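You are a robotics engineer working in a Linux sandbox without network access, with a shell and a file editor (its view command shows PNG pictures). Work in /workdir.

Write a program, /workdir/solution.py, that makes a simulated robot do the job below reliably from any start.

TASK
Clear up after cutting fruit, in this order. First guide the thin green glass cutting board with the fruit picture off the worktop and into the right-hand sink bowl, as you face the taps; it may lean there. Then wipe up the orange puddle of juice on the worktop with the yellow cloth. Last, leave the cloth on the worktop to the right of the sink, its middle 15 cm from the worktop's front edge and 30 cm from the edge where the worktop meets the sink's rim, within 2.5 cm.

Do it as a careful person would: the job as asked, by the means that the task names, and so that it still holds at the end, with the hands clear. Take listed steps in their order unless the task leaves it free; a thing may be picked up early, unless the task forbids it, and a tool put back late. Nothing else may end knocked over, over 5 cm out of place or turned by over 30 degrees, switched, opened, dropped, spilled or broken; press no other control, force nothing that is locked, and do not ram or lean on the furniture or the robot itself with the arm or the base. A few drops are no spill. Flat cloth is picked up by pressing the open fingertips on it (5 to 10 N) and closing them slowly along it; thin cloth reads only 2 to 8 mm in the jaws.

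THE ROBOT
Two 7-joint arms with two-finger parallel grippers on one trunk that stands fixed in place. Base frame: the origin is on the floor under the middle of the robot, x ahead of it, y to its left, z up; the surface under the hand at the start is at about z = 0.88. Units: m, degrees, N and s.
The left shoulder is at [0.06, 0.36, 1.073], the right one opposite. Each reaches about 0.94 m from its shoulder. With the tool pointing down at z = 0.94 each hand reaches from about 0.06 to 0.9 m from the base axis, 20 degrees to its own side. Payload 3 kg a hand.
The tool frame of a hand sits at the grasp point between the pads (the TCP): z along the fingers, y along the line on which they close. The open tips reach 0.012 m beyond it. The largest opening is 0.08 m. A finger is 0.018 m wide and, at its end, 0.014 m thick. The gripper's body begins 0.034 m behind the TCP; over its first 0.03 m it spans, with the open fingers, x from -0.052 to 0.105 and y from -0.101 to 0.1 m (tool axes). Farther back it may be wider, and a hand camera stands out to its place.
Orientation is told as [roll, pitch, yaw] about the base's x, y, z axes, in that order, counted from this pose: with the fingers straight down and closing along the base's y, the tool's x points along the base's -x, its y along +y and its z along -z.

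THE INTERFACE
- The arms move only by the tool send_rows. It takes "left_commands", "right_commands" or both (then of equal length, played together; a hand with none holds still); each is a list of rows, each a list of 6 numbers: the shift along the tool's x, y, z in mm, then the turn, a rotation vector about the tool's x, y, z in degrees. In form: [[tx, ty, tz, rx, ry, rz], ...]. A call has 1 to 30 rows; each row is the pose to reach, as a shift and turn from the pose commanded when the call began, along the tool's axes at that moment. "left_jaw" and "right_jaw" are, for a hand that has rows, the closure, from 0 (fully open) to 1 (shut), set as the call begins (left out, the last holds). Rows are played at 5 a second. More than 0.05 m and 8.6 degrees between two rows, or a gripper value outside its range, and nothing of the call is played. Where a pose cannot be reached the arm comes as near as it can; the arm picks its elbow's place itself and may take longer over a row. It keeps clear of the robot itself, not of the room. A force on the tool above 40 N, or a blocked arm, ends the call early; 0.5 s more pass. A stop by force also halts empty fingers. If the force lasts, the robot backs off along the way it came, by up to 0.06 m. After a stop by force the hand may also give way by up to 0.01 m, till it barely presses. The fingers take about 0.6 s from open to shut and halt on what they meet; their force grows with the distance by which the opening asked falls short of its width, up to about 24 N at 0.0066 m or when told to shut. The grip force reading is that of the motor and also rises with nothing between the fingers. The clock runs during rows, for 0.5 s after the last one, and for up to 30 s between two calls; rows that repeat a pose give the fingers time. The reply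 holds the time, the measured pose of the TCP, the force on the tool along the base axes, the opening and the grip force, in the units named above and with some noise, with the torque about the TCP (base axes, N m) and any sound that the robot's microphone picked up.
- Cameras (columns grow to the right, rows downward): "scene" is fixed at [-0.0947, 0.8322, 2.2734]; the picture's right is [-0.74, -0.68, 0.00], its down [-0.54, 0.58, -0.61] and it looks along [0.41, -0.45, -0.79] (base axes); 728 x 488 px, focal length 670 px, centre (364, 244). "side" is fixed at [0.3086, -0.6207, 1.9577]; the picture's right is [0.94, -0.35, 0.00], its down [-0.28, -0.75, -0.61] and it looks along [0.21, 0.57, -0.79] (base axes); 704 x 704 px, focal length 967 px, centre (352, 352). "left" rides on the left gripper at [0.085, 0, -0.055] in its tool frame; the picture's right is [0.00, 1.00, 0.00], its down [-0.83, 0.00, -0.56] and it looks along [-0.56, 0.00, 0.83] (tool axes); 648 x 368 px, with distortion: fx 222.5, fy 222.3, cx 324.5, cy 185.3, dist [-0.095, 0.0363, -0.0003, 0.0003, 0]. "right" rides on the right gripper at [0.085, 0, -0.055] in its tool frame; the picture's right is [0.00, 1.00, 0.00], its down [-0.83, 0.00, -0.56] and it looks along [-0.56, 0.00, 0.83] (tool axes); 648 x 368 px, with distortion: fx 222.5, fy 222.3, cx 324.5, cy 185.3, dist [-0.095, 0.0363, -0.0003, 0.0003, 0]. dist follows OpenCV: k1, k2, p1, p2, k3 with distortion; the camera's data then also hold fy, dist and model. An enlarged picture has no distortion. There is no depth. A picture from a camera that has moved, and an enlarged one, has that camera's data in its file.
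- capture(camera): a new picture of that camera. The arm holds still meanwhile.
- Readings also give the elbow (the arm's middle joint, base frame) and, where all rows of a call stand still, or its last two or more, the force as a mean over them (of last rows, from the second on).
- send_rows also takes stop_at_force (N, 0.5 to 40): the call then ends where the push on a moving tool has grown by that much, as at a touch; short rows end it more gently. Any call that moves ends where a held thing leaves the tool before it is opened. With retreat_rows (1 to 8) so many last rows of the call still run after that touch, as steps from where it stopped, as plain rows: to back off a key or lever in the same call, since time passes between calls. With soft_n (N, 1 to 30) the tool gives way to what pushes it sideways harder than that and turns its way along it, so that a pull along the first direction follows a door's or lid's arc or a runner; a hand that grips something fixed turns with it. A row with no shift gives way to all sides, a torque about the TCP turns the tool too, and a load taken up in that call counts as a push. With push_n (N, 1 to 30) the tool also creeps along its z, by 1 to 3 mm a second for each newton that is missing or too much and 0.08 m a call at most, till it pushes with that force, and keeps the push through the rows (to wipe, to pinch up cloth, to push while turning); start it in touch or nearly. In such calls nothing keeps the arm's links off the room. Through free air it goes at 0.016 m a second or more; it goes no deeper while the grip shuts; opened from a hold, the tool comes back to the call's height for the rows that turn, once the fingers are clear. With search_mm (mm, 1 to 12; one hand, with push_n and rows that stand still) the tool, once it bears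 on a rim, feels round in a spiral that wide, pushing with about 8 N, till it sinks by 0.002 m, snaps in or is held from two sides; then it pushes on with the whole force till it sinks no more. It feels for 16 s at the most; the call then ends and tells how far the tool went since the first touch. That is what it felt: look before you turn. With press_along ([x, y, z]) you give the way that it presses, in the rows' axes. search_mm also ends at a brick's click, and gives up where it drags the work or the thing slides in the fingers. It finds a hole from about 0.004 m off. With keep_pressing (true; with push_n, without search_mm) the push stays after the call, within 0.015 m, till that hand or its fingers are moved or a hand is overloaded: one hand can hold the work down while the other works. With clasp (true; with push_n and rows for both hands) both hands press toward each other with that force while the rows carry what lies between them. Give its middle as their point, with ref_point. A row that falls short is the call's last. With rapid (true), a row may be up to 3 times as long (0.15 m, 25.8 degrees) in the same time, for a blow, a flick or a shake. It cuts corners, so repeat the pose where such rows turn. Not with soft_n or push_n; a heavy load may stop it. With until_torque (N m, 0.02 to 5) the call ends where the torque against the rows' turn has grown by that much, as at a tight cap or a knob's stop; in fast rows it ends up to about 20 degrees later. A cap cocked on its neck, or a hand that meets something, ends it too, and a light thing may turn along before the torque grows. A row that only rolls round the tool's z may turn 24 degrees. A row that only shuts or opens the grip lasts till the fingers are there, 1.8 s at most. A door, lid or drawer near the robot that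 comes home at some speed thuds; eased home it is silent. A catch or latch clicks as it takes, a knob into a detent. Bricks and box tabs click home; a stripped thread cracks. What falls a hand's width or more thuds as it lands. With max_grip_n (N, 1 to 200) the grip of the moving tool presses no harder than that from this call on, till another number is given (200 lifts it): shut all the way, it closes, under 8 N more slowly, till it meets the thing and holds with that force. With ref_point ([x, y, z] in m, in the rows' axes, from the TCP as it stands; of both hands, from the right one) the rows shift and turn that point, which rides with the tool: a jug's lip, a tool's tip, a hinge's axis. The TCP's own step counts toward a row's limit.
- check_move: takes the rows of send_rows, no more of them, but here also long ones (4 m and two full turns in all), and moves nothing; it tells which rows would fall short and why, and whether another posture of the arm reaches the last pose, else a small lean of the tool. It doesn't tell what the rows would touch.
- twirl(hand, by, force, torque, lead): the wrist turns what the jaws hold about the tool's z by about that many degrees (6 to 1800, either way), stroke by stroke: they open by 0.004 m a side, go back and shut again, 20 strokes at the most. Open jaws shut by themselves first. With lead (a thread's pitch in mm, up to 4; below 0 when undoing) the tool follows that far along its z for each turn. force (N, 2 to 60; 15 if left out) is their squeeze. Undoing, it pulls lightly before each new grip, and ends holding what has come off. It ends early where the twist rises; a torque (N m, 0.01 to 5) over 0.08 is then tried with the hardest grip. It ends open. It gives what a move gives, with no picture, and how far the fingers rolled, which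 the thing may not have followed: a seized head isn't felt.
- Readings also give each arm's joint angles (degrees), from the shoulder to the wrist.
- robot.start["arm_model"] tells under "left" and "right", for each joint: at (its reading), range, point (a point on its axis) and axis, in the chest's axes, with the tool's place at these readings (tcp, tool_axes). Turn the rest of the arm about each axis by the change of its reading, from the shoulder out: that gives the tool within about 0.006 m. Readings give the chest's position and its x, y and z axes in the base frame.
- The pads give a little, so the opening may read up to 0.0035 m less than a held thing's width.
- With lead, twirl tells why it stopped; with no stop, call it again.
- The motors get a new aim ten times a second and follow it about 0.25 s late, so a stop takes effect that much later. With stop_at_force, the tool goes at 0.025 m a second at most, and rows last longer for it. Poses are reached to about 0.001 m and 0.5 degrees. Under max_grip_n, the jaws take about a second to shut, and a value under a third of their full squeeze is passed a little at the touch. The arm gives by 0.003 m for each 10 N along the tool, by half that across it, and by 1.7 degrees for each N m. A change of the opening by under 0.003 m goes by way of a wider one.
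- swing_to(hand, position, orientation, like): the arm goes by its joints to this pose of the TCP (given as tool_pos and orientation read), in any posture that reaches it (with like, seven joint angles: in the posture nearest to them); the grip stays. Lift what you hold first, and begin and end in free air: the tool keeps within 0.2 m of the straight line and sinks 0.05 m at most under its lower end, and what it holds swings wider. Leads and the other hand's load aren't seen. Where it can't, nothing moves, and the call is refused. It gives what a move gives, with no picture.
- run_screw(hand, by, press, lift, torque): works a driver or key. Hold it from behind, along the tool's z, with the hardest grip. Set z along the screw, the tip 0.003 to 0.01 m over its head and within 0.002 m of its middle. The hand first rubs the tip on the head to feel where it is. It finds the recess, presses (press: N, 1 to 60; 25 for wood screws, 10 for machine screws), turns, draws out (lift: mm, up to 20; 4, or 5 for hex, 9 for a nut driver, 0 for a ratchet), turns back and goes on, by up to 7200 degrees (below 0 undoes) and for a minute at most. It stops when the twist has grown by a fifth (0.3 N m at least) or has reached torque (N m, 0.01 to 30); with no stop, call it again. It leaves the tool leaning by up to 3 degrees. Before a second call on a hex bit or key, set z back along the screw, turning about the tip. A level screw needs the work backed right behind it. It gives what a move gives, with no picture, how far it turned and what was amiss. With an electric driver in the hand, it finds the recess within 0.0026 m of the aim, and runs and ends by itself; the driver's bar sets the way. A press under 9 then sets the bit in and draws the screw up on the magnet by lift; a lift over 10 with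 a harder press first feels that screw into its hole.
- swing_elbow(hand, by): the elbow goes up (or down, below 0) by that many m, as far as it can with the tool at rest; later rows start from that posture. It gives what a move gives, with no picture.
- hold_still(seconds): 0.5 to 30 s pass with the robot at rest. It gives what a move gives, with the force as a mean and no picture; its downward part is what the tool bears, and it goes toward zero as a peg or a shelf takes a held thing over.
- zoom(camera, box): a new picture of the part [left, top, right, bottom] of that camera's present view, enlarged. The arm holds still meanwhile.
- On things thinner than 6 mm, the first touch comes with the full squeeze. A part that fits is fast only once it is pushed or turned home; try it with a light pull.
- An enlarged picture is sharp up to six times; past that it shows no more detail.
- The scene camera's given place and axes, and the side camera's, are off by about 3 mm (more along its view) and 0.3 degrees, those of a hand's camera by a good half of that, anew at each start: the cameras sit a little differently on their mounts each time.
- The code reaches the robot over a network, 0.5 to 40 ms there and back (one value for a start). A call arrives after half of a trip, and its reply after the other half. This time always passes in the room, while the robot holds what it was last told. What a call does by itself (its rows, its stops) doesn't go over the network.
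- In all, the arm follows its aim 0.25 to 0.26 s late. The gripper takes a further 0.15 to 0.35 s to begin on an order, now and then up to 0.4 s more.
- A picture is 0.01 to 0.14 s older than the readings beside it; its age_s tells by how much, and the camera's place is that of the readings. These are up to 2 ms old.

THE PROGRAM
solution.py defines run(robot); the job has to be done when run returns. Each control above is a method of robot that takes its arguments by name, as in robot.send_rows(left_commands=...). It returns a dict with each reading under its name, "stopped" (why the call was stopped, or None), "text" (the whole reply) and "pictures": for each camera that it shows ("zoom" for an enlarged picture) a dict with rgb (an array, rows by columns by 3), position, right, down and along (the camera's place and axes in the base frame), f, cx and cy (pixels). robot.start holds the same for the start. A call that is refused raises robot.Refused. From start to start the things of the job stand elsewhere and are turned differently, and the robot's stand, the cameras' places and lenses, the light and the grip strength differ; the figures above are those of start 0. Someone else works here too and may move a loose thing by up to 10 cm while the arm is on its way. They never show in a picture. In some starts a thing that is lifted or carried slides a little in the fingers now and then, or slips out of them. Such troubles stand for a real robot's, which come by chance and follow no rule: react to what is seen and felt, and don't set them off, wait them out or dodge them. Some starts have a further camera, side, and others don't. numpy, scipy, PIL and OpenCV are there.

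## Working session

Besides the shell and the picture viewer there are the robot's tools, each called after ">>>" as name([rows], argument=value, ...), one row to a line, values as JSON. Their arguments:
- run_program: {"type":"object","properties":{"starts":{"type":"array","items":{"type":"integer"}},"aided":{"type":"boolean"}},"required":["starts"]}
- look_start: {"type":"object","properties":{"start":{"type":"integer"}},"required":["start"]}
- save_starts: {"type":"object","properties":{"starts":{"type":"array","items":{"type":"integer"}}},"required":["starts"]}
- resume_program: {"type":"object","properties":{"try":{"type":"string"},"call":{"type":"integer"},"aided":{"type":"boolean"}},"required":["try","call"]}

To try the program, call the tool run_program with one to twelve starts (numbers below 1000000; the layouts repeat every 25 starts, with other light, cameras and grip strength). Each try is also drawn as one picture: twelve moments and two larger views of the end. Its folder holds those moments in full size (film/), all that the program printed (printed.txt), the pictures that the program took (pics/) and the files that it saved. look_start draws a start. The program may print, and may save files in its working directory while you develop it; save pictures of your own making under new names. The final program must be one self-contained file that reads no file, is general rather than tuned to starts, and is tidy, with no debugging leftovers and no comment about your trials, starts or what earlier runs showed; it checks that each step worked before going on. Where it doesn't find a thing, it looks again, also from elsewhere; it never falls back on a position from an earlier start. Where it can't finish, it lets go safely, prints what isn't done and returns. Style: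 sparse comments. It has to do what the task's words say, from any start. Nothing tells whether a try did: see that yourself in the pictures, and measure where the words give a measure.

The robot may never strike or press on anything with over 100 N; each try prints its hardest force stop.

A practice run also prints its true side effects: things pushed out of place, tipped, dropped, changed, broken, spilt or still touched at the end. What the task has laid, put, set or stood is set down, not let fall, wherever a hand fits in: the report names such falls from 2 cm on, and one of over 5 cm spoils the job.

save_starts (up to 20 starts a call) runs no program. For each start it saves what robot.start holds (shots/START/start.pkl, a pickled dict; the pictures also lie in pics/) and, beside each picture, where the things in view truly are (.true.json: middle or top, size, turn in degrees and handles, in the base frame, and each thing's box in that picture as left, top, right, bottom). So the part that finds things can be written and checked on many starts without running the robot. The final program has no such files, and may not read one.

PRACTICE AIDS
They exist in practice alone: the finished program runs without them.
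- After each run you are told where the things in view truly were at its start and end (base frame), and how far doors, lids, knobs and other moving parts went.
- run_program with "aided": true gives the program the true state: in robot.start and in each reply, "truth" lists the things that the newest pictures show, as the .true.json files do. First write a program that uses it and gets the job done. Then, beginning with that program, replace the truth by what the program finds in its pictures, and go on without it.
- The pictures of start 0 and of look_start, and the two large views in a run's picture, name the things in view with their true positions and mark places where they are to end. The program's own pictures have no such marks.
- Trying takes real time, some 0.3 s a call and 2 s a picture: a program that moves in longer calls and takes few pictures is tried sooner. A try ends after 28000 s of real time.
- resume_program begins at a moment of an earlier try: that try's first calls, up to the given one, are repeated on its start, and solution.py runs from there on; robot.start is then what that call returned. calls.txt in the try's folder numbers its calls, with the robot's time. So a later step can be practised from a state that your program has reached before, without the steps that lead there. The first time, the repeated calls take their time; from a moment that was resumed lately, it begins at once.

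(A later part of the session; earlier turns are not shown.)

```bash
cd /workdir && cat p_act.py && cat dbg.py
```

```text
class Arm:
    def __init__(self, job, side):
        self.job, self.side = job, side

    def reading(self, name):
        return self.job.readings[f"{self.side}_{name}"]

    @property
    def position(self):
        return self.job.frame.axes.T @ (np.array(self.reading("tool_pos")) - self.job.frame.origin)

    @property
    def rotation(self):
        return self.job.frame.axes.T @ facing(*self.reading("orientation"))

    @property
    def force(self):
        return self.job.frame.axes.T @ np.array(self.reading("ft_force"))

    def line(self, position, rotation=None, step=0.03, degrees=6.0):
        start, start_rotation = self.position, self.rotation
        shift = np.asarray(position, float) - start
        twist = np.zeros(3) if rotation is None else Rotation.from_matrix(start_rotation.T @ rotation).as_rotvec()
        count = int(np.ceil(max(np.linalg.norm(shift) / step, np.degrees(np.linalg.norm(twist)) / degrees, 1)))
        return [(start + shift * k / count, start_rotation @ Rotation.from_rotvec(twist * k / count).as_matrix())
                for k in range(1, count + 1)]

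    def play(self, poses, jaw=None, **options):
        """Go through the poses; False if the move was stopped."""
        if jaw is not None:
            options[f"{self.side}_jaw"] = jaw
        for first in range(0, len(poses), 30):
            origin, axes = self.position, self.rotation
            options[f"{self.side}_commands"] = [
                np.r_[axes.T @ (p - origin) * 1000, Rotation.from_matrix(axes.T @ r).as_rotvec(degrees=True)].tolist()
                for p, r in poses[first:first + 30]]
            if self.job.call("send_rows", **options)["stopped"]:
                return False
        return True

    def follow(self, poses, jaw=None):
        if not self.play(poses, jaw):
            raise Trouble(f"the {self.side} arm was stopped on its way")
        if np.linalg.norm(self.position - poses[-1][0]) > 0.02:
            raise Trouble(f"the {self.side} arm fell short of its aim")

    def go(self, position, rotation=None, step=0.03, degrees=6.0, jaw=None):
        self.follow(self.line(position, rotation, step, degrees), jaw)

    def feel(self, position, force, step=0.004):
        """Move till something is touched; False if nothing is."""
        return not self.play(self.line(position, step=step), stop_at_force=force)

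    def stay(self, rows, jaw=None, **options):
        return self.play([(self.position, self.rotation)] * rows, jaw, **options)

    def rise(self, height):
        if self.position[2] < height - 0.01:
            self.go(at(self.position, height))

    def view(self, z=TOP):
        return TopView(self.job.call("capture", camera=self.side)["pictures"][self.side], self.job.frame, z)

    def look_at(self, spot, z=TOP):
        self.rise(TOP + 0.1)
        self.go([np.clip(spot[0] + 0.04, -0.02, 0.15), spot[1], TOP + 0.28], facing(pitch=18), jaw=0.0)
        return self.view(z)

    def press(self, spot, yaw, force):
        """Set the open fingertips down on the spot."""
        self.go(at(spot, TOP + 0.08), facing(yaw=yaw), jaw=0.0)
        self.go(at(spot, TOP + 0.04), facing(yaw=yaw))
        if not self.feel(at(spot, TOP - 0.005), 3.0):
            raise Trouble("the fingertips met nothing where the worktop should be")
        self.stay(3, push_n=force)

    def slide(self, spot, yaw, force, step=0.01):
        rotation = facing(yaw=yaw)
        if not self.play(self.line(at(spot, self.position[2]), rotation, step, 2.0), push_n=force):
            raise Trouble(f"the {self.side} hand was stopped while sliding")


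class Job:
    def __init__(self, robot):
        self.robot, self.readings, self.frame = robot, dict(robot.start), Frame()
        self.left, self.right = Arm(self, "left"), Arm(self, "right")
        self.board_spot = self.cloth_spot = self.juice = None

    def call(self, name, **arguments):
        try:
            reply = getattr(self.robot, name)(**arguments)
        except self.robot.Refused as refusal:
            raise Trouble(f"a move was refused: {refusal}") from None
        self.readings.update(reply)
        return reply

    def park(self, arm):
        arm.rise(TOP + 0.15)
        if arm is self.left:
            arm.go([0.09, 0.22, TOP + 0.28], facing(pitch=18))
        else:
            arm.go([0.03, -0.62, TOP + 0.26], facing(roll=25, pitch=10))

    def arm_for(self, spot):
        """The arm on that side, with the other one out of its way."""
        on_left = (self.frame.origin + self.frame.axes @ at(spot, TOP))[1] > 0.0
        arm, other = (self.left, self.right) if on_left else (self.right, self.left)
        if abs(other.position[1] - spot[1]) < 0.36 or other.position[2] < TOP + 0.2:
            self.park(other)
        return arm

    def survey(self):
        """Measure the worktop's frame from its front edge and the sink's rim."""
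        arm = self.left
        arm.go(at(arm.position - [0.03, 0.0, 0.0], TOP + 0.27), facing(pitch=18), jaw=0.0)
        for back in (0.0, 0.08, 0.08, -0.24):
            if back:
                arm.go(arm.position - [back, 0.0, 0.0])
            edge = find_front_edge(arm.view())
            if edge:
                break
        else:
            raise Trouble("the worktop's front edge was not found")
        self.frame.shift(edge[0], 0.0, edge[1])
        self.right.go([0.12, min(self.right.position[1], arm.position[1] - 0.48), TOP + 0.28], facing(pitch=18))
        start = arm.position[1]
        spots = [start + side for side in (-0.12, -0.22, 0.0, 0.1, -0.3)]
        for _ in range(8):
            if not spots:
                break
            y = spots.pop(0)
            picture_view = arm.look_at([0.10, y])
            edge = find_front_edge(picture_view)
            rim = find_rim(picture_view)
            if edge is None or rim is None:
                continue
            if abs(y - rim - 0.04) > 0.05 or abs(edge[0]) > 0.03 or abs(edge[1]) > 3:
                spots.insert(0, rim + 0.04)
                continue
            self.frame.shift(edge[0], 0.0, edge[1])
            rim = find_rim(arm.view())
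            if rim is not None:
                self.frame.shift(0.0, rim)
                return
        raise Trouble("the sink's rim was not found")

    def search(self, finder, mask_of, spots, z):
        """Look from one spot after another, and again from right above what shows in part."""
        spots = [np.asarray(spot, float) for spot in spots]
        for _ in range(len(spots) + 2):
            if not spots:
                break
            spot = spots.pop(0)
            view = self.arm_for(spot).look_at(spot, z)
            thing, mask = finder(view), mask_of(view)
            if thing is not None and abs(thing.middle[1] - spot[1]) < 0.15:
                return thing
            if mask is not None:
                seen = view.points(mask).mean(0)
                if np.linalg.norm(seen - spot) > 0.02 and -0.5 < seen[1] < 0.5:
                    spots.insert(0, seen)
        return None

    def locate_board(self):
        def mask_of(view):
            parts = blobs(green_of(view) & ~over_bowl(view.x, view.y, 0.03), 0.008)
            return filled(parts[0]) if parts else None

        spots = [self.board_spot, (0.1, -0.3), (0.05, -0.2), (0.05, -0.42), (0.1, -0.1)]
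        board = self.search(find_board, mask_of, spots, TOP + BOARD_THICKNESS)
        if board is not None:
            self.board_spot = board.middle
        return board

    def locate_cloth(self):
        spots = [self.cloth_spot, (0.08, 0.2), (0.1, -0.05), (0.1, -0.3), (0.05, 0.35)]
        cloth = self.search(find_cloth, cloth_of, spots, TOP + 0.003)
        if cloth is None:
            raise Trouble("the cloth was not found")
        self.cloth_spot = cloth.middle
        return cloth

    def pull_board(self, board):
        """Draw the board towards the overhang at which its near side can be gripped."""
        arm, shift = self.right, BOARD_WIDTH / 2 - OVERHANG - board.middle[0]
        spot = board.middle + [0.03, 0.0]
        self.left.look_at([0.08, board.middle[1] + 0.37])
        arm.press(spot, 0.0, 10.0)
        height = arm.position[2] - TIP
        if board_unmoved(self.left.view(TOP + BOARD_THICKNESS), board):
            arm.slide(spot + [shift, 0.0], 0.0, 10.0, step=0.008)
            self.board_spot = board.middle + [shift, 0.0]
        arm.rise(TOP + 0.1)
        return height

    def grip_board(self, board):
        """Take the overhanging side between the left fingers; False if it has gone elsewhere."""
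        arm, inward = self.left, heading(board.yaw)
        side = board.middle - inward * BOARD_WIDTH / 2
        self.park(self.right)
        arm.go([-0.02, -0.02, TOP + 0.22], facing(yaw=-90))
        arm.go(at(side - inward * 0.04, TOP + 0.12), edge_grip(board.yaw, 0), jaw=0.4)
        arm.go(at(side - inward * 0.04, TOP + 0.002), edge_grip(board.yaw, 0))
        arm.go(at(side - inward * 0.025, TOP + 0.002), edge_grip(board.yaw, 0), step=0.01)
        if board_unmoved(self.right.view(TOP + BOARD_THICKNESS), board):
            arm.feel(at(side + inward * GRIP_DEPTH, TOP + 0.002), 5.0, step=0.005)
            arm.stay(6, jaw=1.0)
            if self.holds_board() and (arm.position[:2] - side) @ inward > GRIP_DEPTH - 0.012:
                return True
            arm.stay(5, jaw=0.4)
        arm.go(at(side - inward * 0.05, TOP + 0.002), step=0.01)
        arm.go(at(side - inward * 0.05, TOP + 0.14))
        arm.go([-0.02, -0.02, TOP + 0.22], facing(yaw=-90), jaw=0.0)
        self.park(arm)
        return False

    def holds_board(self):
        return 0.002 < self.left.reading("finger_gap") < 0.009

    def stand_board_up(self, board):
        """Tip the board up about its far side, till it hangs just over the worktop."""
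        arm, inward = self.left, heading(board.yaw)
        foot = arm.position[:2] + inward * HANG
        arm.follow([(at(foot - inward * HANG * np.cos(np.radians(a)), TOP + 0.002 + (HANG + 0.002) * np.sin(np.radians(a))),
                     edge_grip(board.yaw, a)) for a in range(3, 76, 3)])
        arm.go(at(arm.position + [0.005, 0.02, 0.0], CARRY), edge_grip(board.yaw, 90), step=0.005, degrees=2.0)

    def carry_board(self):
        """Pass between the rack and the two taps, and go down into the bowl."""
        for x, y, z, yaw in ((0.17, -0.15, CARRY, -70), (0.19, 0.08, CARRY, 0), (0.20, 0.137, CARRY, 15),
                             (BOWL_MIDDLE_X - 0.004, 0.165, CARRY, 15), (BOWL_MIDDLE_X, 0.17, TOP + 0.15, 15),
                             (BOWL_MIDDLE_X, 0.175, TOP + 0.12, 0)):
            if not self.holds_board():
                raise Trouble("the board slipped out of the fingers")
            self.left.go([x, y, z], facing(yaw=yaw), step=0.015, degrees=3.0)

    def lean_board(self):
        """Set the board's foot against the bowl's left wall and ease its top down to the right."""
        arm = self.left

        def slant(angle):
            return np.array([0.0, -np.sin(np.radians(angle)), np.cos(np.radians(angle))])

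        arm.go([BOWL_MIDDLE_X, 0.175, BOWL_FLOOR + 0.025 + HANG * slant(20)[2]], facing(roll=20), step=0.005, degrees=2.0)
        if not arm.feel(at(arm.position, BOWL_FLOOR + (HANG - 0.015) * slant(20)[2]), 3.0, step=0.003):
            raise Trouble("the board did not meet the bowl's floor")
        hang = (arm.position[2] - BOWL_FLOOR) / slant(20)[2]
        if hang > BOARD_WIDTH + 0.01:
            raise Trouble("the board caught on the bowl's side")
        foot = arm.position - hang * slant(20)
        arm.follow([(foot + [0.0, (a - 20) * 0.003, 0.0] + hang * slant(a), facing(roll=a)) for a in range(22, 33, 2)])
        for _ in range(5):
            before = arm.position
            arm.feel(before + [0.0, np.clip(FOOT_Y + 0.008 - (before - hang * slant(31))[1], 0.0, 0.02), 0.0], 6.0)
            if (arm.position - before)[1] < 0.003:
                break
        foot = arm.position - hang * slant(31)
        for angle, roll, gap, depth in ((32, 32, 0.02, 0.024), (35, 30, 0.05, 0.023), (39, 24, 0.08, 0.020),
                                        (44, 17, 0.08, 0.016), (48, 10, 0.08, 0.013), (52, 4, 0.08, 0.011),
                                        (56, 0, 0.08, 0.008), (59, 0, 0.08, 0.0)):
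            rotation = facing(roll=roll)
            position = foot + BOARD_WIDTH * slant(angle) + rotation @ [0.0, gap / 2 - 0.002, depth]
            position[2] = max(position[2], TOP - 0.018)
            arm.go(position, rotation, step=0.003, degrees=1.2, jaw=1 - gap / 0.08)
        arm.go(arm.position + 0.09 * UP, step=0.01)
        arm.go([0.18, 0.15, TOP + 0.2], facing(pitch=10))

    def board_in_bowl(self):
        view = self.left.look_at([0.2, 0.18], TOP - 0.05)
        green = green_of(view) & (view.value > 0.35)
        inside = (green & over_bowl(view.x, view.y, 0.02)).sum() * view.STEP ** 2
        outside = (green & ~over_bowl(view.x, view.y, 0.05) & (view.y > -0.2) & (view.x < 0.5)).sum() * view.STEP ** 2
        DBG['inbowl'] = inside, outside
        return inside > 0.006 and outside < 0.003

    def put_board_in_sink(self):
        for _ in range(8):
            board = self.locate_board()
            if board is None:
                break
            if abs(board.middle[0] - BOARD_WIDTH / 2 + OVERHANG) > 0.009:
                self.pull_board(board)
            elif self.clear_bowl() and self.grip_board(board):
                self.stand_board_up(board)
                self.carry_board()
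                self.lean_board()
                break
        if not self.board_in_bowl():
            raise Trouble("the board is not seen in the bowl")

    def hold_cloth(self, cloth, spot):
        """Press on the cloth; the arm that does, or None if the cloth has gone elsewhere."""
        arm = self.arm_for(spot)
        arm.rise(TOP + 0.08)
        arm.press(spot, cloth.yaw, 7.0)
        view = arm.view(TOP + 0.003)
        between_tips = view.valid & (np.hypot(view.x - spot[0], view.y - spot[1]) < 0.02)
        DBG['held'] = view.coloured((25, 75), 0.3, 0.12)[between_tips].mean()
        if view.coloured((25, 75), 0.3, 0.12)[between_tips].mean() > 0.6:
            return arm
        arm.rise(TOP + 0.1)
        return None

    def move_cloth(self, cloth, target):
        """Slide the cloth's middle to the target; lengthwise it is drawn by its end, so that it stays flat."""
        along = heading(cloth.yaw + 90)
        lengthwise = (target - cloth.middle) @ along
        reach = np.sign(lengthwise) * max(cloth.length / 2 - 0.068, 0.0) if abs(lengthwise) > 0.02 else 0.0
        arm = self.hold_cloth(cloth, cloth.middle + reach * along)
        if arm:
            arm.slide(target + [0.0, reach], 0.0, 7.0)
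            arm.rise(TOP + 0.1)
            self.cloth_spot = target

    def clear_bowl(self):
        """Draw the cloth off the bowl's opening, where it would catch the board."""
        for _ in range(3):
            cloth = self.locate_cloth()
            if over_bowl(*cloth.points.T, -0.005).mean() < 0.005:
                break
            self.move_cloth(cloth, np.array([STRIP_X, cloth.middle[1]]))
        return True

    def locate_juice(self):
        for spot in ((0.11, -0.06), (0.11, -0.28)):
            juice = find_juice(self.arm_for(spot).look_at(spot))
            if juice is not None:
                return juice
        return None

    def wipe(self, juice):
        """Bring the cloth alongside the juice and rub it to and fro across."""
        near, far, lane = juice[:, 0].min(), juice[:, 0].max(), juice[:, 1].mean()
        alongside = np.array([max(STRIP_X, near - 0.045), min(lane, -0.10)])
        for _ in range(6):
            cloth = self.locate_cloth()
            if abs(cloth.middle[1] - alongside[1]) > 0.03:
                self.move_cloth(cloth, alongside)
                continue
            offset = np.clip(lane - cloth.middle[1], -0.05, 0.05)
            arm = self.hold_cloth(cloth, cloth.middle + offset * heading(cloth.yaw + 90))
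            if arm:
                for x in (far + 0.02, max(near - 0.02, STRIP_X), far + 0.02, CLOTH_GOAL[0]):
                    arm.slide([min(x, 0.3), cloth.middle[1] + offset], 0.0, 8.0)
                arm.rise(TOP + 0.1)
                self.cloth_spot = np.array([CLOTH_GOAL[0], cloth.middle[1]])
                return
        raise Trouble("the cloth could not be brought to the juice")

    def lay_cloth_down(self):
        for _ in range(6):
            cloth = self.locate_cloth()
            if np.linalg.norm(cloth.middle - CLOTH_GOAL) < 0.009:
                return
            self.move_cloth(cloth, CLOTH_GOAL)
        if np.linalg.norm(self.locate_cloth().middle - CLOTH_GOAL) > 0.02:
            raise Trouble("the cloth would not settle at its place")

    def wipe_up(self):
        juice = self.locate_juice()
        for _ in range(4):
            if juice is not None:
                self.wipe(juice)
            self.lay_cloth_down()
            juice = self.locate_juice()
            if juice is None:
                return
        raise Trouble("some juice is left")


def edge_grip(yaw, tilt):
    """The left tool's axes on the board's near side, with the board tipped up by tilt."""
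    return turn("z", yaw) @ turn("y", tilt - 90) @ facing(yaw=-90)


def run(robot):
    job = Job(robot)
    try:
        job.survey()
        job.board_spot = np.array([0.11, job.right.position[1]])
        job.cloth_spot = np.array([0.08, 0.2])
        job.put_board_in_sink()
        job.wipe_up()
        print("Done.")
    except Trouble as trouble:
        print("Not finished:", trouble)


import sys as _sys
_T = open('trace.txt', 'w', buffering=1)
def _p(*a): print(*a, file=_T)
_call = Job.call
_N = [0]
def _traced(self, name, **kw):
    r = _call(self, name, **kw)
    _N[0] += 1
    f, who = _sys._getframe(1), []
    while f and f.f_code.co_name != 'run':
        if f.f_code.co_name not in ('play', 'follow', 'view', '<listcomp>'):
            who.append(f.f_code.co_name)
        f = f.f_back
    who = '<'.join(who[:3])
    if DBG:
        _p('      ', {k: (np.round(v, 4).tolist() if not isinstance(v, tuple) or np.isscalar(v[0]) else v) for k, v in DBG.items()}); DBG.clear()
    if name == 'capture':
        _p(_N[0], 'pic', kw['camera'], who)
    else:
        a = self.left if 'left_commands' in kw or kw.get('hand') == 'left' else self.right
        e = [l[:130] for l in r['text'].split('\n') if not l.startswith(('left_', 'right_', 'chest', 't:', 'stops so far')) and 'joints allow' not in l and 'as much as was asked' not in l]
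        _p(_N[0], '%.0f' % r['t'], a.side[0], who, np.round(a.position, 4).tolist(), np.round(Rotation.from_matrix(a.rotation @ DOWN).as_euler('xyz', degrees=True), 1).tolist(),
              np.round(a.force, 1).tolist(), a.reading('torque'), a.reading('finger_gap'), a.reading('grasp_force'), 'STOP' if r['stopped'] else '', *e)
    return r
Job.call = _traced
def _show(name):
    g = globals()[name]
    def h(*a, **k):
        r = g(*a, **k)
        t = r
        if isinstance(r, Thing): t = (np.round(r.middle, 4).tolist(), round(float(r.yaw), 1), round(r.length, 3), round(r.width, 3))
        elif isinstance(r, np.ndarray) and r.ndim == 2: t = (len(r), np.round(r.min(0), 3).tolist(), np.round(r.max(0), 3).tolist())
        elif isinstance(r, tuple): t = np.round(r, 4).tolist()
        _p('    ', name, t, dict(DBG) or ''); DBG.clear()
        return r
    globals()[name] = h
for _n in ('find_front_edge', 'find_rim', 'find_board', 'find_cloth', 'find_juice', 'board_unmoved'):
    _show(_n)
_survey = Job.survey
def _sv(self):
    _survey(self); _p('FRAME', np.round(self.frame.origin, 4), round(np.degrees(np.arctan2(self.frame.axes[1, 0], self.frame.axes[0, 0])), 2))
Job.survey = _sv
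```

```bash
cd /workdir && cat data.py t3.py t4.py mont.py && ls runs && ls runs/017_start28 runs/017_start28/pics
```

```text
import glob, numpy as np
from vis import load
STARTS=[0,1,3,5,7,9,13,15,16,18,19,22]
def off(s): return np.array({0:(0,0),1:(-.05,0),3:(-.05,0)}.get(s%25,(-.05,-.05)))
def pics(s,cam,run='014'): return sorted(glob.glob(f'runs/{run}_start{s}/pics/*_{cam}.png'))
DBG={}
exec(open('p_head.py').read()+open('p_see.py').read())
from data import *
ims=[]
for s in STARTS:
    O=off(s)+[0.48,0.17]; fr=Frame(); fr.shift(*O)
    out=[]
    for f in pics(s,'right')[1:3]:
        w=TopView(load(f),fr,TOP+0.004); b=find_board(w)
        out.append('%s %s'%(b and (np.round((b.middle-[.135,-.311])*1000,1),round(b.yaw,2)),DBG['board']))
    ims.append(green_of(w)[::-1,::-1].astype('u1')*255)
    c=find_cloth(TopView(load(pics(s,'left')[2]),fr,TOP+0.003))
    print(s,*out,c and (np.round((c.middle-[.083,.201])*1000,1),round(c.yaw,1),round(c.length,3),round(c.width,3)))
ims=[cv2.resize(i,(333,250)) for i in ims]
cv2.imwrite('pics/o.png',np.vstack([np.hstack(ims[i:i+4]) for i in (0,4,8)]))
DBG={}
exec(open('p_head.py').read()+open('p_see.py').read())
from data import *
def show(v,m=None):
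    rgb=cv2.cvtColor(cv2.merge([v.hue,v.saturation,v.value]),cv2.COLOR_HSV2BGR)*255
    rgb[~v.valid]*=0.3
    im=rgb.clip(0,255).astype('u1')
    if m is not None:
        cs=cv2.findContours(m.astype('u1'),cv2.RETR_LIST,cv2.CHAIN_APPROX_NONE)[0]
        cv2.drawContours(im,cs,-1,(0,0,255),1)
    return im[::-1,::-1][20:470,80:590]
if __name__=='__main__':
    ims=[]
    for f,z in [('28/pics/009_right',.884),('28/pics/028_right',.884),('28/pics/092_left',.83)]+[(p,.83) for p in ()]:
        fr=Frame(); fr.shift(*(off(28)+[.48,.17])); v=TopView(load('runs/017_start'+f+'.png'),fr,z); ims.append(show(v,green_of(v)))
    for s in (26,27,32):
        n=[i for i,l in enumerate([l for l in open(f'runs/017_start{s}/trace.txt') if ' pic left' in l]) if 'board_in_bowl' in l][0]
        fr=Frame(); fr.shift(*(off(s)+[.48,.17])); v=TopView(load(pics(s,'left','017')[n+1]),fr,.83); ims.append(show(v,green_of(v)))
    cv2.imwrite('pics/o.png',np.vstack([np.hstack(ims[:3]),np.hstack(ims[3:])]))
import cv2,numpy as np,sys
fs=sys.argv[3:]; cols=int(sys.argv[1]); W=int(sys.argv[2])
ims=[cv2.imread(f) for f in fs]; ims=[cv2.resize(i,(W,int(W*i.shape[0]/i.shape[1])),interpolation=cv2.INTER_AREA) for i in ims]
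for i,f in zip(ims,fs): cv2.putText(i,f.split('/')[-1][:-4]+' '+(f.split('/')[1] if '/' in f else ''),(3,14),0,.45,(0,0,255),1)
rows=[]
for k in range(0,len(ims),cols):
    r=ims[k:k+cols]; H=max(i.shape[0] for i in r); c=np.zeros((H,W*cols,3),np.uint8)
    for j,i in enumerate(r): c[:i.shape[0],j*W:(j+1)*W]=i
    rows.append(c)
cv2.imwrite('/workdir/pics/o.png',np.vstack(rows))
002_start0
003_start1
004_start1
005_start1
006_start1
007_start1
008_start1
009_start4
010_start4
011_start4
012_start4
014_start0
014_start1
014_start13
014_start15
014_start16
014_start18
014_start19
014_start22
014_start3
014_start5
014_start7
014_start9
015_start4
016_start4
017_start25
017_start26
017_start27
017_start28
017_start29
017_start30
017_start31
017_start32
runs/017_start28:
calls.txt
film
film.png
pics
printed.txt
solution.py
trace.txt

runs/017_start28/pics:
000_left.json
000_left.png
000_right.json
000_right.png
000_scene.json
000_scene.png
000_side.json
000_side.png
002_left.json
002_left.png
006_left.json
006_left.png
007_left.json
007_left.png
009_right.json
009_right.png
012_right.json
012_right.png
015_left.json
015_left.png
021_left.json
021_left.png
026_right.json
026_right.png
028_right.json
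028_right.png
030_right.json
030_right.png
034_right.json
034_right.png
036_left.json
036_left.png
042_left.json
042_left.png
047_left.json
047_left.png
055_right.json
055_right.png
092_left.json
092_left.png
094_left.json
094_left.png
096_left.json
096_left.png
102_left.json
102_left.png
108_left.json
108_left.png
114_left.json
114_left.png
122_left.json
122_left.png
128_left.json
128_left.png
135_right.json
135_right.png
138_left.json
138_left.png
142_right.json
142_right.png
```

```bash
cd /workdir && cat runs/017_start28/trace.txt | cut -c1-200
```

```text
1 1 l go<survey<_sv [0.3975, 0.3277, 1.1512] [-0.1, 18.0, -0.0] [0.5, 0.9, 0.8] [-0.01, -0.02, -0.01] 0.08 0.1 
2 pic left survey<_sv
     find_front_edge [0.42, 0.1146] {'front': np.float64(1.0540150490123776)}
3 4 r go<survey<_sv [0.12, -0.1515, 1.1599] [0.0, 17.8, -0.0] [-0.6, -0.6, 0.1] [0.04, -0.03, 0.01] 0.0803 0.0 
4 6 l go<look_at<survey [0.1394, 0.2096, 1.1603] [0.1, 17.7, -0.0] [-0.3, -0.3, 0.2] [0.0, -0.01, 0.01] 0.08 0.1 
5 pic left look_at<survey<_sv
     find_front_edge [0.0097, 0.0573] {'front': np.float64(0.7941741586640866)}
     find_rim 0.17065149169743732 {'rim': (np.float64(0.03421092992544811), np.float64(0.012438527187662815))}
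6 pic left survey<_sv
     find_rim 0.17078659540565963 {'rim': (np.float64(0.038049830885659754), np.float64(0.012928401937889189))}
FRAME [0.4291 0.1708 0.    ] 0.17
7 8 r go<look_at<search [0.1501, -0.3237, 1.1613] [0.3, 18.2, -0.1] [-0.3, -0.2, 0.2] [0.0, -0.02, -0.03] 0.0803 0.1 
8 pic right look_at<search<locate_board
     find_board None {'board': (array([0.17, 1.01, 0.68, 1.  ]), np.float64(0.988))}
9 10 l go<park<arm_for [0.0902, 0.2181, 1.1595] [0.2, 17.9, -0.2] [0.4, 0.3, 0.1] [0.0, 0.02, -0.02] 0.08 0.0 
10 10 r go<look_at<search [0.1499, -0.2988, 1.1596] [-0.2, 17.9, 0.2] [-0.4, 0.3, 0.8] [0.03, 0.06, 0.01] 0.0803 0.1 
11 pic right look_at<search<locate_board
     find_board ([0.1356, -0.3108], -0.2, np.float64(0.343), np.float64(0.248)) {'board': (array([0.86, 1.  , 0.87, 1.  ]), np.float64(0.984))}
12 12 l go<look_at<pull_board [0.1197, 0.0604, 1.1598] [0.2, 18.3, 0.4] [-0.0, -0.6, -0.8] [-0.05, 0.03, -0.03] 0.08 0.2 
13 pic left look_at<pull_board<put_board_in_sink
14 14 r go<press<pull_board [0.1636, -0.3127, 0.9608] [-0.2, 0.2, -0.2] [0.0, 0.7, -0.2] [0.0, -0.03, -0.01] 0.0803 0.0 
15 15 r go<press<pull_board [0.1657, -0.3112, 0.9198] [0.1, -0.2, -0.2] [-0.3, 0.1, 1.2] [-0.01, -0.05, 0.03] 0.0803 0.1 
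16 17 r feel<press<pull_board [0.1669, -0.3102, 0.8962] [0.1, -0.2, -0.2] [0.5, 0.5, 0.6] [0.01, 0.0, -0.03] 0.0803 0.2 STOP
17 18 r stay<press<pull_board [0.1669, -0.31, 0.8961] [0.0, -0.2, -0.2] [-2.8, -1.3, 9.6] [-0.06, 0.12, 0.01] 0.0803 0.0 
18 pic left pull_board<put_board_in_sink
     board_unmoved True 
19 21 r slide<pull_board<put_board_in_sink [0.1014, -0.311, 0.8963] [0.0, -0.4, 0.0] [5.9, 0.2, 10.5] [-0.18, -0.01, 0.04] 0.0803 0.0 
20 22 r go<rise<pull_board [0.0994, -0.3101, 0.9735] [0.1, 0.0, -0.1] [0.7, -0.4, 0.7] [-0.02, -0.02, 0.0] 0.0803 0.1 
21 24 r go<look_at<search [0.1073, -0.3132, 1.1612] [0.1, 17.8, 0.4] [0.5, -0.7, 0.0] [0.0, -0.02, -0.01] 0.0803 0.1 
22 pic right look_at<search<locate_board
     find_board None {'board': (array([0.08, 1.  , 0.68, 0.99]), np.float64(0.986))}
23 25 r go<look_at<search [0.1281, -0.2993, 1.16] [-0.3, 18.3, -0.3] [0.2, -0.5, -0.4] [0.04, 0.02, 0.03] 0.0803 0.1 
24 pic right look_at<search<locate_board
     find_board None {'board': (array([0.03, 1.01, 0.66, 0.97]), np.float64(0.986))}
25 26 r go<look_at<search [0.1398, -0.3006, 1.1591] [0.1, 17.8, -0.1] [0.6, -0.3, -0.4] [0.02, 0.04, -0.03] 0.0803 0.0 
26 pic right look_at<search<locate_board
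     find_board None {'board': (array([0.04, 1.  , 0.67, 0.94]), np.float64(0.984))}
27 28 l go<park<arm_for [0.0893, 0.2209, 1.1579] [-0.3, 18.2, -0.3] [0.1, -0.2, 0.3] [0.0, 0.0, 0.01] 0.08 0.0 
28 30 r go<look_at<search [0.0884, -0.2007, 1.1608] [0.1, 18.4, 0.2] [0.4, -0.6, -0.9] [0.02, 0.03, 0.0] 0.0803 0.1 
29 pic right look_at<search<locate_board
     find_board ([0.0686, -0.3115], -0.3, np.float64(0.344), np.float64(0.248)) {'board': (array([0.52, 1.  , 0.66, 0.91]), np.float64(0.985))}
30 31 l go<look_at<search [0.1198, 0.2, 1.1613] [0.2, 17.9, -0.1] [0.9, 0.4, -0.8] [0.02, 0.02, 0.01] 0.08 0.1 
31 pic left look_at<search<locate_cloth
     find_cloth ([0.0834, 0.1951], -1.5, 0.278, 0.085) 
32 33 l go<press<hold_cloth [0.0837, 0.1935, 0.9616] [-0.2, -0.2, -1.1] [0.2, 0.2, -0.8] [-0.04, -0.01, 0.03] 0.08 0.1 
33 34 l go<press<hold_cloth [0.0847, 0.1949, 0.9194] [0.2, 0.3, -1.6] [-0.4, 0.9, 1.1] [-0.03, -0.01, 0.02] 0.08 0.1 
34 36 l feel<press<hold_cloth [0.0841, 0.1955, 0.8974] [0.1, 0.2, -1.6] [-0.1, 0.3, -0.1] [-0.01, 0.0, 0.01] 0.08 0.0 STOP
35 37 l stay<press<hold_cloth [0.0846, 0.1958, 0.8968] [0.0, 0.0, -1.7] [-1.8, 0.3, 7.0] [-0.02, 0.01, 0.04] 0.08 0.0 
36 pic left hold_cloth<move_cloth<clear_bowl
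       {'held': 1.0}
37 38 l slide<move_cloth<clear_bowl [0.0449, 0.1953, 0.895] [0.3, 0.1, -0.2] [0.2, -0.8, 3.8] [0.05, 0.0, 0.01] 0.08 0.0 
38 40 l go<rise<move_cloth [0.0449, 0.1957, 0.9779] [0.2, 0.1, -0.3] [0.0, 0.4, -0.2] [-0.01, -0.04, -0.01] 0.08 0.0 
39 42 l go<look_at<search [0.0833, 0.1947, 1.1607] [-0.2, 18.0, 0.2] [-0.0, -0.2, 0.0] [0.03, 0.03, -0.01] 0.08 0.0 
40 pic left look_at<search<locate_cloth
     find_cloth ([0.0494, 0.201], 1.0, 0.278, 0.085) 
41 45 r go<park<grip_board [0.0287, -0.6201, 1.1406] [25.1, 10.1, -0.2] [-0.8, -0.1, -0.4] [0.02, 0.03, 0.0] 0.0803 0.0 
42 49 l go<grip_board<put_board_in_sink [-0.0176, -0.0196, 1.0994] [-0.2, 0.2, -90.4] [0.7, -0.4, -0.9] [-0.03, 0.02, 0.04] 0.08 0.0 
43 54 l go<grip_board<put_board_in_sink [-0.0984, -0.3104, 1.0024] [90.3, -0.5, -90.1] [-0.7, 0.0, 0.0] [0.0, 0.01, 0.02] 0.0482 0.0 
44 55 l go<grip_board<put_board_in_sink [-0.0957, -0.3112, 0.8819] [89.8, 0.3, -90.3] [-0.7, -0.3, -0.2] [0.0, 0.02, -0.05] 0.0482 0.1 
45 56 l go<grip_board<put_board_in_sink [-0.0824, -0.3099, 0.8814] [90.2, -0.2, -90.2] [-0.4, -0.1, 0.8] [-0.04, 0.01, 0.01] 0.0482 0.0 
46 pic right grip_board<put_board_in_sink
     board_unmoved True 
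47 59 l feel<grip_board<put_board_in_sink [-0.0303, -0.3114, 0.8809] [90.1, -0.1, -90.2] [1.1, 0.3, 0.4] [0.02, 0.03, 0.03] 0.0482 0.1 
48 61 l stay<grip_board<put_board_in_sink [-0.0301, -0.3112, 0.882] [90.1, 0.0, -90.2] [-0.8, 1.0, 3.5] [0.07, 0.09, 0.03] 0.004 21.8 
49 67 l stand_board_up<put_board_in_sink [0.1354, -0.3117, 1.0982] [15.0, -0.3, -90.4] [-0.1, 0.1, -8.6] [0.02, 0.22, -0.02] 0.004 22.5 
50 69 l go<stand_board_up<put_board_in_sink [0.1412, -0.2918, 1.1274] [0.3, 0.3, -90.4] [-0.2, -0.9, -8.4] [0.05, 0.02, -0.01] 0.004 21.5 
51 72 l go<carry_board<put_board_in_sink [0.1687, -0.1514, 1.1249] [-0.3, 0.1, -70.3] [-0.0, -0.9, -8.9] [0.04, 0.01, 0.03] 0.004 22.4 
52 77 l go<carry_board<put_board_in_sink [0.1903, 0.081, 1.1267] [0.1, -0.3, 0.0] [0.7, 0.1, -8.6] [-0.02, 0.0, 0.0] 0.004 22.0 
53 79 l go<carry_board<put_board_in_sink [0.1999, 0.1367, 1.1266] [-0.1, 0.3, 15.1] [-0.3, -0.3, -9.2] [0.0, 0.0, -0.02] 0.004 22.3 
54 81 l go<carry_board<put_board_in_sink [0.298, 0.1645, 1.1245] [0.2, 0.0, 15.1] [-0.1, -0.3, -9.2] [0.0, 0.02, 0.04] 0.004 22.3 
55 83 l go<carry_board<put_board_in_sink [0.3027, 0.1713, 1.0307] [-0.3, -0.1, 15.1] [1.1, 0.1, -8.5] [-0.03, 0.01, 0.0] 0.004 22.1 
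56 84 l go<carry_board<put_board_in_sink [0.3007, 0.1745, 0.9996] [-0.2, 0.1, 0.1] [-0.4, -1.4, -8.0] [-0.01, -0.01, 0.0] 0.004 21.7 
57 87 l go<lean_board<put_board_in_sink [0.3026, 0.1755, 0.9647] [19.9, 0.1, -0.3] [0.3, 0.7, -8.6] [-0.28, 0.02, 0.02] 0.004 22.2 
58 90 l feel<lean_board<put_board_in_sink [0.3024, 0.1751, 0.9426] [20.3, 0.1, -0.2] [-0.4, -1.2, -7.8] [-0.27, 0.02, -0.02] 0.004 21.9 STOP
59 92 l lean_board<put_board_in_sink [0.3021, 0.1687, 0.9224] [32.1, -0.3, -0.1] [-0.7, -0.4, -6.8] [-0.21, 0.04, 0.15] 0.004 21.9 
60 93 l feel<lean_board<put_board_in_sink [0.3018, 0.1875, 0.9227] [32.0, -0.3, -0.3] [-0.5, -0.1, -5.8] [-0.28, 0.04, 0.05] 0.004 21.8 
61 94 l feel<lean_board<put_board_in_sink [0.3018, 0.1929, 0.9238] [31.9, -0.2, -0.2] [-1.6, 0.1, -6.8] [-0.33, 0.13, 0.16] 0.004 22.5 STOP
62 95 l feel<lean_board<put_board_in_sink [0.3019, 0.1937, 0.9237] [32.1, -0.2, 0.1] [-0.7, 0.5, -6.0] [-0.25, 0.04, 0.13] 0.004 21.9 STOP
63 96 l go<lean_board<put_board_in_sink [0.3037, 0.1955, 0.9259] [31.9, -0.3, -0.3] [-0.7, -2.9, 0.0] [0.01, -0.01, 0.02] 0.0207 1.5 
64 97 l go<lean_board<put_board_in_sink [0.3017, 0.1989, 0.9262] [30.1, 0.5, 0.2] [-0.1, -1.3, -2.8] [0.04, 0.02, 0.0] 0.0506 0.5 
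65 99 l go<lean_board<put_board_in_sink [0.3011, 0.1941, 0.9207] [24.1, 0.0, -0.3] [0.1, -1.2, -3.2] [0.12, 0.04, -0.02] 0.08 0.0 
66 101 l go<lean_board<put_board_in_sink [0.3014, 0.1773, 0.906] [17.3, -0.1, -0.2] [0.3, -1.0, -4.6] [0.12, 0.03, 0.01] 0.08 0.1 
67 103 l go<lean_board<put_board_in_sink [0.3025, 0.163, 0.8913] [10.0, 0.1, 0.1] [0.6, -0.8, -2.8] [0.12, 0.01, 0.02] 0.08 0.2 
68 105 l go<lean_board<put_board_in_sink [0.3026, 0.1508, 0.8775] [3.5, 0.0, -0.1] [0.9, -0.9, 0.6] [0.01, 0.01, 0.04] 0.08 0.0 
69 107 l go<lean_board<put_board_in_sink [0.3006, 0.1396, 0.8604] [0.3, 0.1, 0.0] [-0.6, 0.1, 0.5] [-0.01, -0.04, 0.01] 0.08 0.0 
70 108 l go<lean_board<put_board_in_sink [0.3017, 0.1335, 0.8629] [-0.1, -0.3, 0.0] [0.9, -1.0, -0.2] [-0.01, 0.01, 0.02] 0.08 0.0 
71 110 l go<lean_board<put_board_in_sink [0.3023, 0.1344, 0.9524] [-0.2, -0.3, 0.0] [0.4, -0.5, -0.7] [-0.01, -0.01, 0.0] 0.08 0.1 
72 112 l go<lean_board<put_board_in_sink [0.181, 0.1503, 1.0805] [-0.1, 9.9, 0.0] [-0.7, 0.3, -0.7] [0.01, 0.05, -0.01] 0.08 0.0 
73 114 l go<look_at<board_in_bowl [0.1506, 0.1786, 1.1596] [0.0, 18.1, -0.2] [0.2, -0.2, -0.5] [-0.02, 0.04, 0.01] 0.08 0.1 
74 pic left look_at<board_in_bowl<put_board_in_sink
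       {'inbowl': [0.023, 0.0012]}
75 116 l go<look_at<locate_juice [0.1504, -0.06, 1.1608] [0.2, 18.2, -0.1] [-0.2, 0.5, -0.1] [-0.04, -0.01, 0.01] 0.08 0.0 
76 pic left look_at<locate_juice<wipe_up
     find_juice (1793, [0.09, -0.104], [0.153, -0.018]) 
77 118 l go<look_at<search [0.0895, 0.1988, 1.1614] [-0.3, 18.1, 0.1] [0.9, -0.9, 0.7] [-0.01, -0.02, 0.0] 0.08 0.1 
78 pic left look_at<search<locate_cloth
     find_cloth ([0.0498, 0.2012], 1.0, 0.278, 0.085) 
79 120 l go<press<hold_cloth [0.05, 0.1323, 0.9578] [0.1, -0.2, 1.1] [-1.0, -0.5, 1.0] [0.08, -0.02, -0.05] 0.08 0.1 
80 122 l go<press<hold_cloth [0.0509, 0.1315, 0.9205] [0.2, 0.0, 1.0] [0.6, -0.2, 0.3] [0.02, 0.01, -0.03] 0.08 0.1 
81 124 l feel<press<hold_cloth [0.0516, 0.1305, 0.8961] [0.2, -0.1, 1.1] [-0.9, -0.8, 1.1] [0.06, 0.01, -0.01] 0.08 0.0 STOP
82 125 l stay<press<hold_cloth [0.0516, 0.1301, 0.8954] [0.4, -0.2, 1.1] [-1.6, 1.5, 8.0] [0.23, -0.07, 0.06] 0.08 0.0 
83 pic left hold_cloth<move_cloth<wipe
       {'held': 1.0}
84 132 l slide<move_cloth<wipe [0.0451, -0.1608, 0.8946] [-0.3, 0.0, -0.1] [0.7, 2.1, 6.3] [-0.02, -0.01, -0.01] 0.0799 0.1 
85 132 l slide<move_cloth<wipe [0.045, -0.1704, 0.8946] [-0.3, 0.1, 0.0] [-0.7, 2.3, 7.1] [-0.01, -0.02, -0.01] 0.0799 0.1 
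86 133 l go<rise<move_cloth [0.0443, -0.1705, 0.9799] [0.0, 0.2, 0.0] [-1.0, 0.2, -0.8] [-0.04, 0.06, 0.02] 0.08 0.1 
87 135 l go<look_at<search [0.0857, -0.1007, 1.158] [-0.3, 17.8, -0.2] [-0.4, 0.1, -0.9] [0.0, -0.03, -0.01] 0.08 0.0 
88 pic left look_at<search<locate_cloth
     find_cloth ([0.0448, -0.1], 0.0, 0.277, 0.084) 
89 137 l go<press<hold_cloth [0.043, -0.0608, 0.9597] [0.1, 0.3, -0.1] [0.8, -0.2, 0.4] [0.01, -0.01, 0.0] 0.08 0.1 
90 138 l go<press<hold_cloth [0.0437, -0.0617, 0.9201] [0.2, -0.3, 0.0] [0.9, 0.6, 0.5] [0.02, -0.01, -0.01] 0.08 0.0 
91 141 l feel<press<hold_cloth [0.0464, -0.0629, 0.8946] [0.1, -0.3, 0.0] [-0.1, 0.2, 2.1] [-0.04, 0.0, 0.02] 0.08 0.1 STOP
92 142 l stay<press<hold_cloth [0.0465, -0.0631, 0.8942] [0.1, -0.3, 0.0] [-3.3, 1.4, 8.9] [-0.06, 0.04, 0.01] 0.08 0.1 
93 pic left hold_cloth<wipe<wipe_up
       {'held': 1.0}
94 145 l slide<wipe<wipe_up [0.1726, -0.0621, 0.8942] [0.0, 0.4, -0.2] [-2.8, -1.0, 9.5] [-0.06, 0.06, -0.03] 0.0799 0.0 
95 148 l slide<wipe<wipe_up [0.0728, -0.0622, 0.8943] [0.0, -0.6, 0.3] [3.3, -0.5, 8.6] [0.07, 0.01, -0.02] 0.0799 0.1 
96 151 l slide<wipe<wipe_up [0.1704, -0.0622, 0.8943] [0.0, 0.2, 0.0] [-4.3, 0.4, 9.7] [0.0, 0.06, -0.04] 0.0799 0.0 
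97 152 l slide<wipe<wipe_up [0.1524, -0.0615, 0.8942] [0.0, -0.1, 0.0] [3.2, -1.3, 6.8] [0.03, -0.05, -0.01] 0.0799 0.2 
98 153 l go<rise<wipe [0.1492, -0.0616, 0.9765] [-0.0, 0.3, 0.0] [0.5, -0.1, -1.4] [-0.04, 0.03, 0.02] 0.08 0.1 
99 155 l go<look_at<search [0.1529, -0.1005, 1.1587] [0.0, 17.6, 0.1] [-0.4, 0.1, 0.3] [0.01, -0.03, 0.0] 0.08 0.0 
100 pic left look_at<search<locate_cloth
     find_cloth ([0.1436, -0.0926], -6.8, 0.268, 0.103) 
101 157 l go<press<hold_cloth [0.1337, -0.1596, 0.9605] [0.0, 0.4, -6.8] [0.6, 0.1, 1.1] [0.04, -0.02, 0.04] 0.08 0.0 
102 158 l go<press<hold_cloth [0.1353, -0.1573, 0.9201] [0.1, -0.2, -7.3] [-0.4, -0.5, 0.1] [-0.01, -0.01, 0.01] 0.08 0.0 
103 160 l feel<press<hold_cloth [0.1359, -0.1576, 0.8954] [-0.1, -0.2, -7.3] [0.1, 0.3, 1.2] [-0.03, 0.03, -0.04] 0.08 0.1 STOP
104 161 l stay<press<hold_cloth [0.1356, -0.1573, 0.8949] [-0.2, -0.4, -7.2] [-0.0, -0.8, 6.4] [-0.08, 0.01, 0.01] 0.08 0.1 
105 pic left hold_cloth<move_cloth<lay_cloth_down
       {'held': 1.0}
106 166 l slide<move_cloth<lay_cloth_down [0.1515, -0.3661, 0.8946] [-0.1, 0.2, 0.2] [-0.7, 2.2, 8.2] [-0.18, 0.04, -0.01] 0.0798 0.1 
107 167 l go<rise<move_cloth [0.1503, -0.3665, 0.975] [0.3, 0.4, 0.1] [0.2, -0.3, -0.4] [-0.01, 0.03, 0.0] 0.0799 0.0 
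108 168 l go<rise<park [0.1507, -0.3661, 1.0309] [0.3, 0.3, 0.1] [0.3, -1.4, -1.0] [0.03, 0.04, 0.0] 0.0799 0.1 
109 173 l go<park<arm_for [0.0884, 0.2201, 1.1592] [-0.2, 17.8, -0.2] [0.1, 0.2, -0.4] [0.01, -0.02, 0.03] 0.0799 0.0 
110 176 r go<look_at<search [0.1498, -0.3006, 1.16] [-0.1, 17.9, -0.3] [0.5, -0.2, 0.6] [0.01, -0.03, 0.03] 0.0803 0.0 
111 pic right look_at<search<locate_cloth
     find_cloth ([0.1496, -0.2976], 1.5, 0.27, 0.1) 
112 179 r go<park<arm_for [0.0303, -0.6183, 1.1383] [25.4, 9.9, 0.4] [0.4, 0.3, 0.1] [0.0, 0.01, -0.04] 0.0803 0.1 
113 182 l go<look_at<locate_juice [0.1514, -0.0604, 1.1602] [0.3, 18.0, 0.5] [-0.6, 1.0, -0.7] [-0.04, -0.01, 0.01] 0.0799 0.2 
114 pic left look_at<locate_juice<wipe_up
     find_juice None 
115 184 l go<park<arm_for [0.0894, 0.2189, 1.1588] [-0.3, 17.9, -0.3] [0.2, -0.7, -0.5] [0.0, -0.04, -0.03] 0.0799 0.0 
116 187 r go<look_at<locate_juice [0.1526, -0.2818, 1.1609] [-0.5, 18.0, -0.5] [-0.7, -0.5, -0.1] [0.01, 0.01, 0.03] 0.0803 0.0 
117 pic right look_at<locate_juice<wipe_up
     find_juice None 
```

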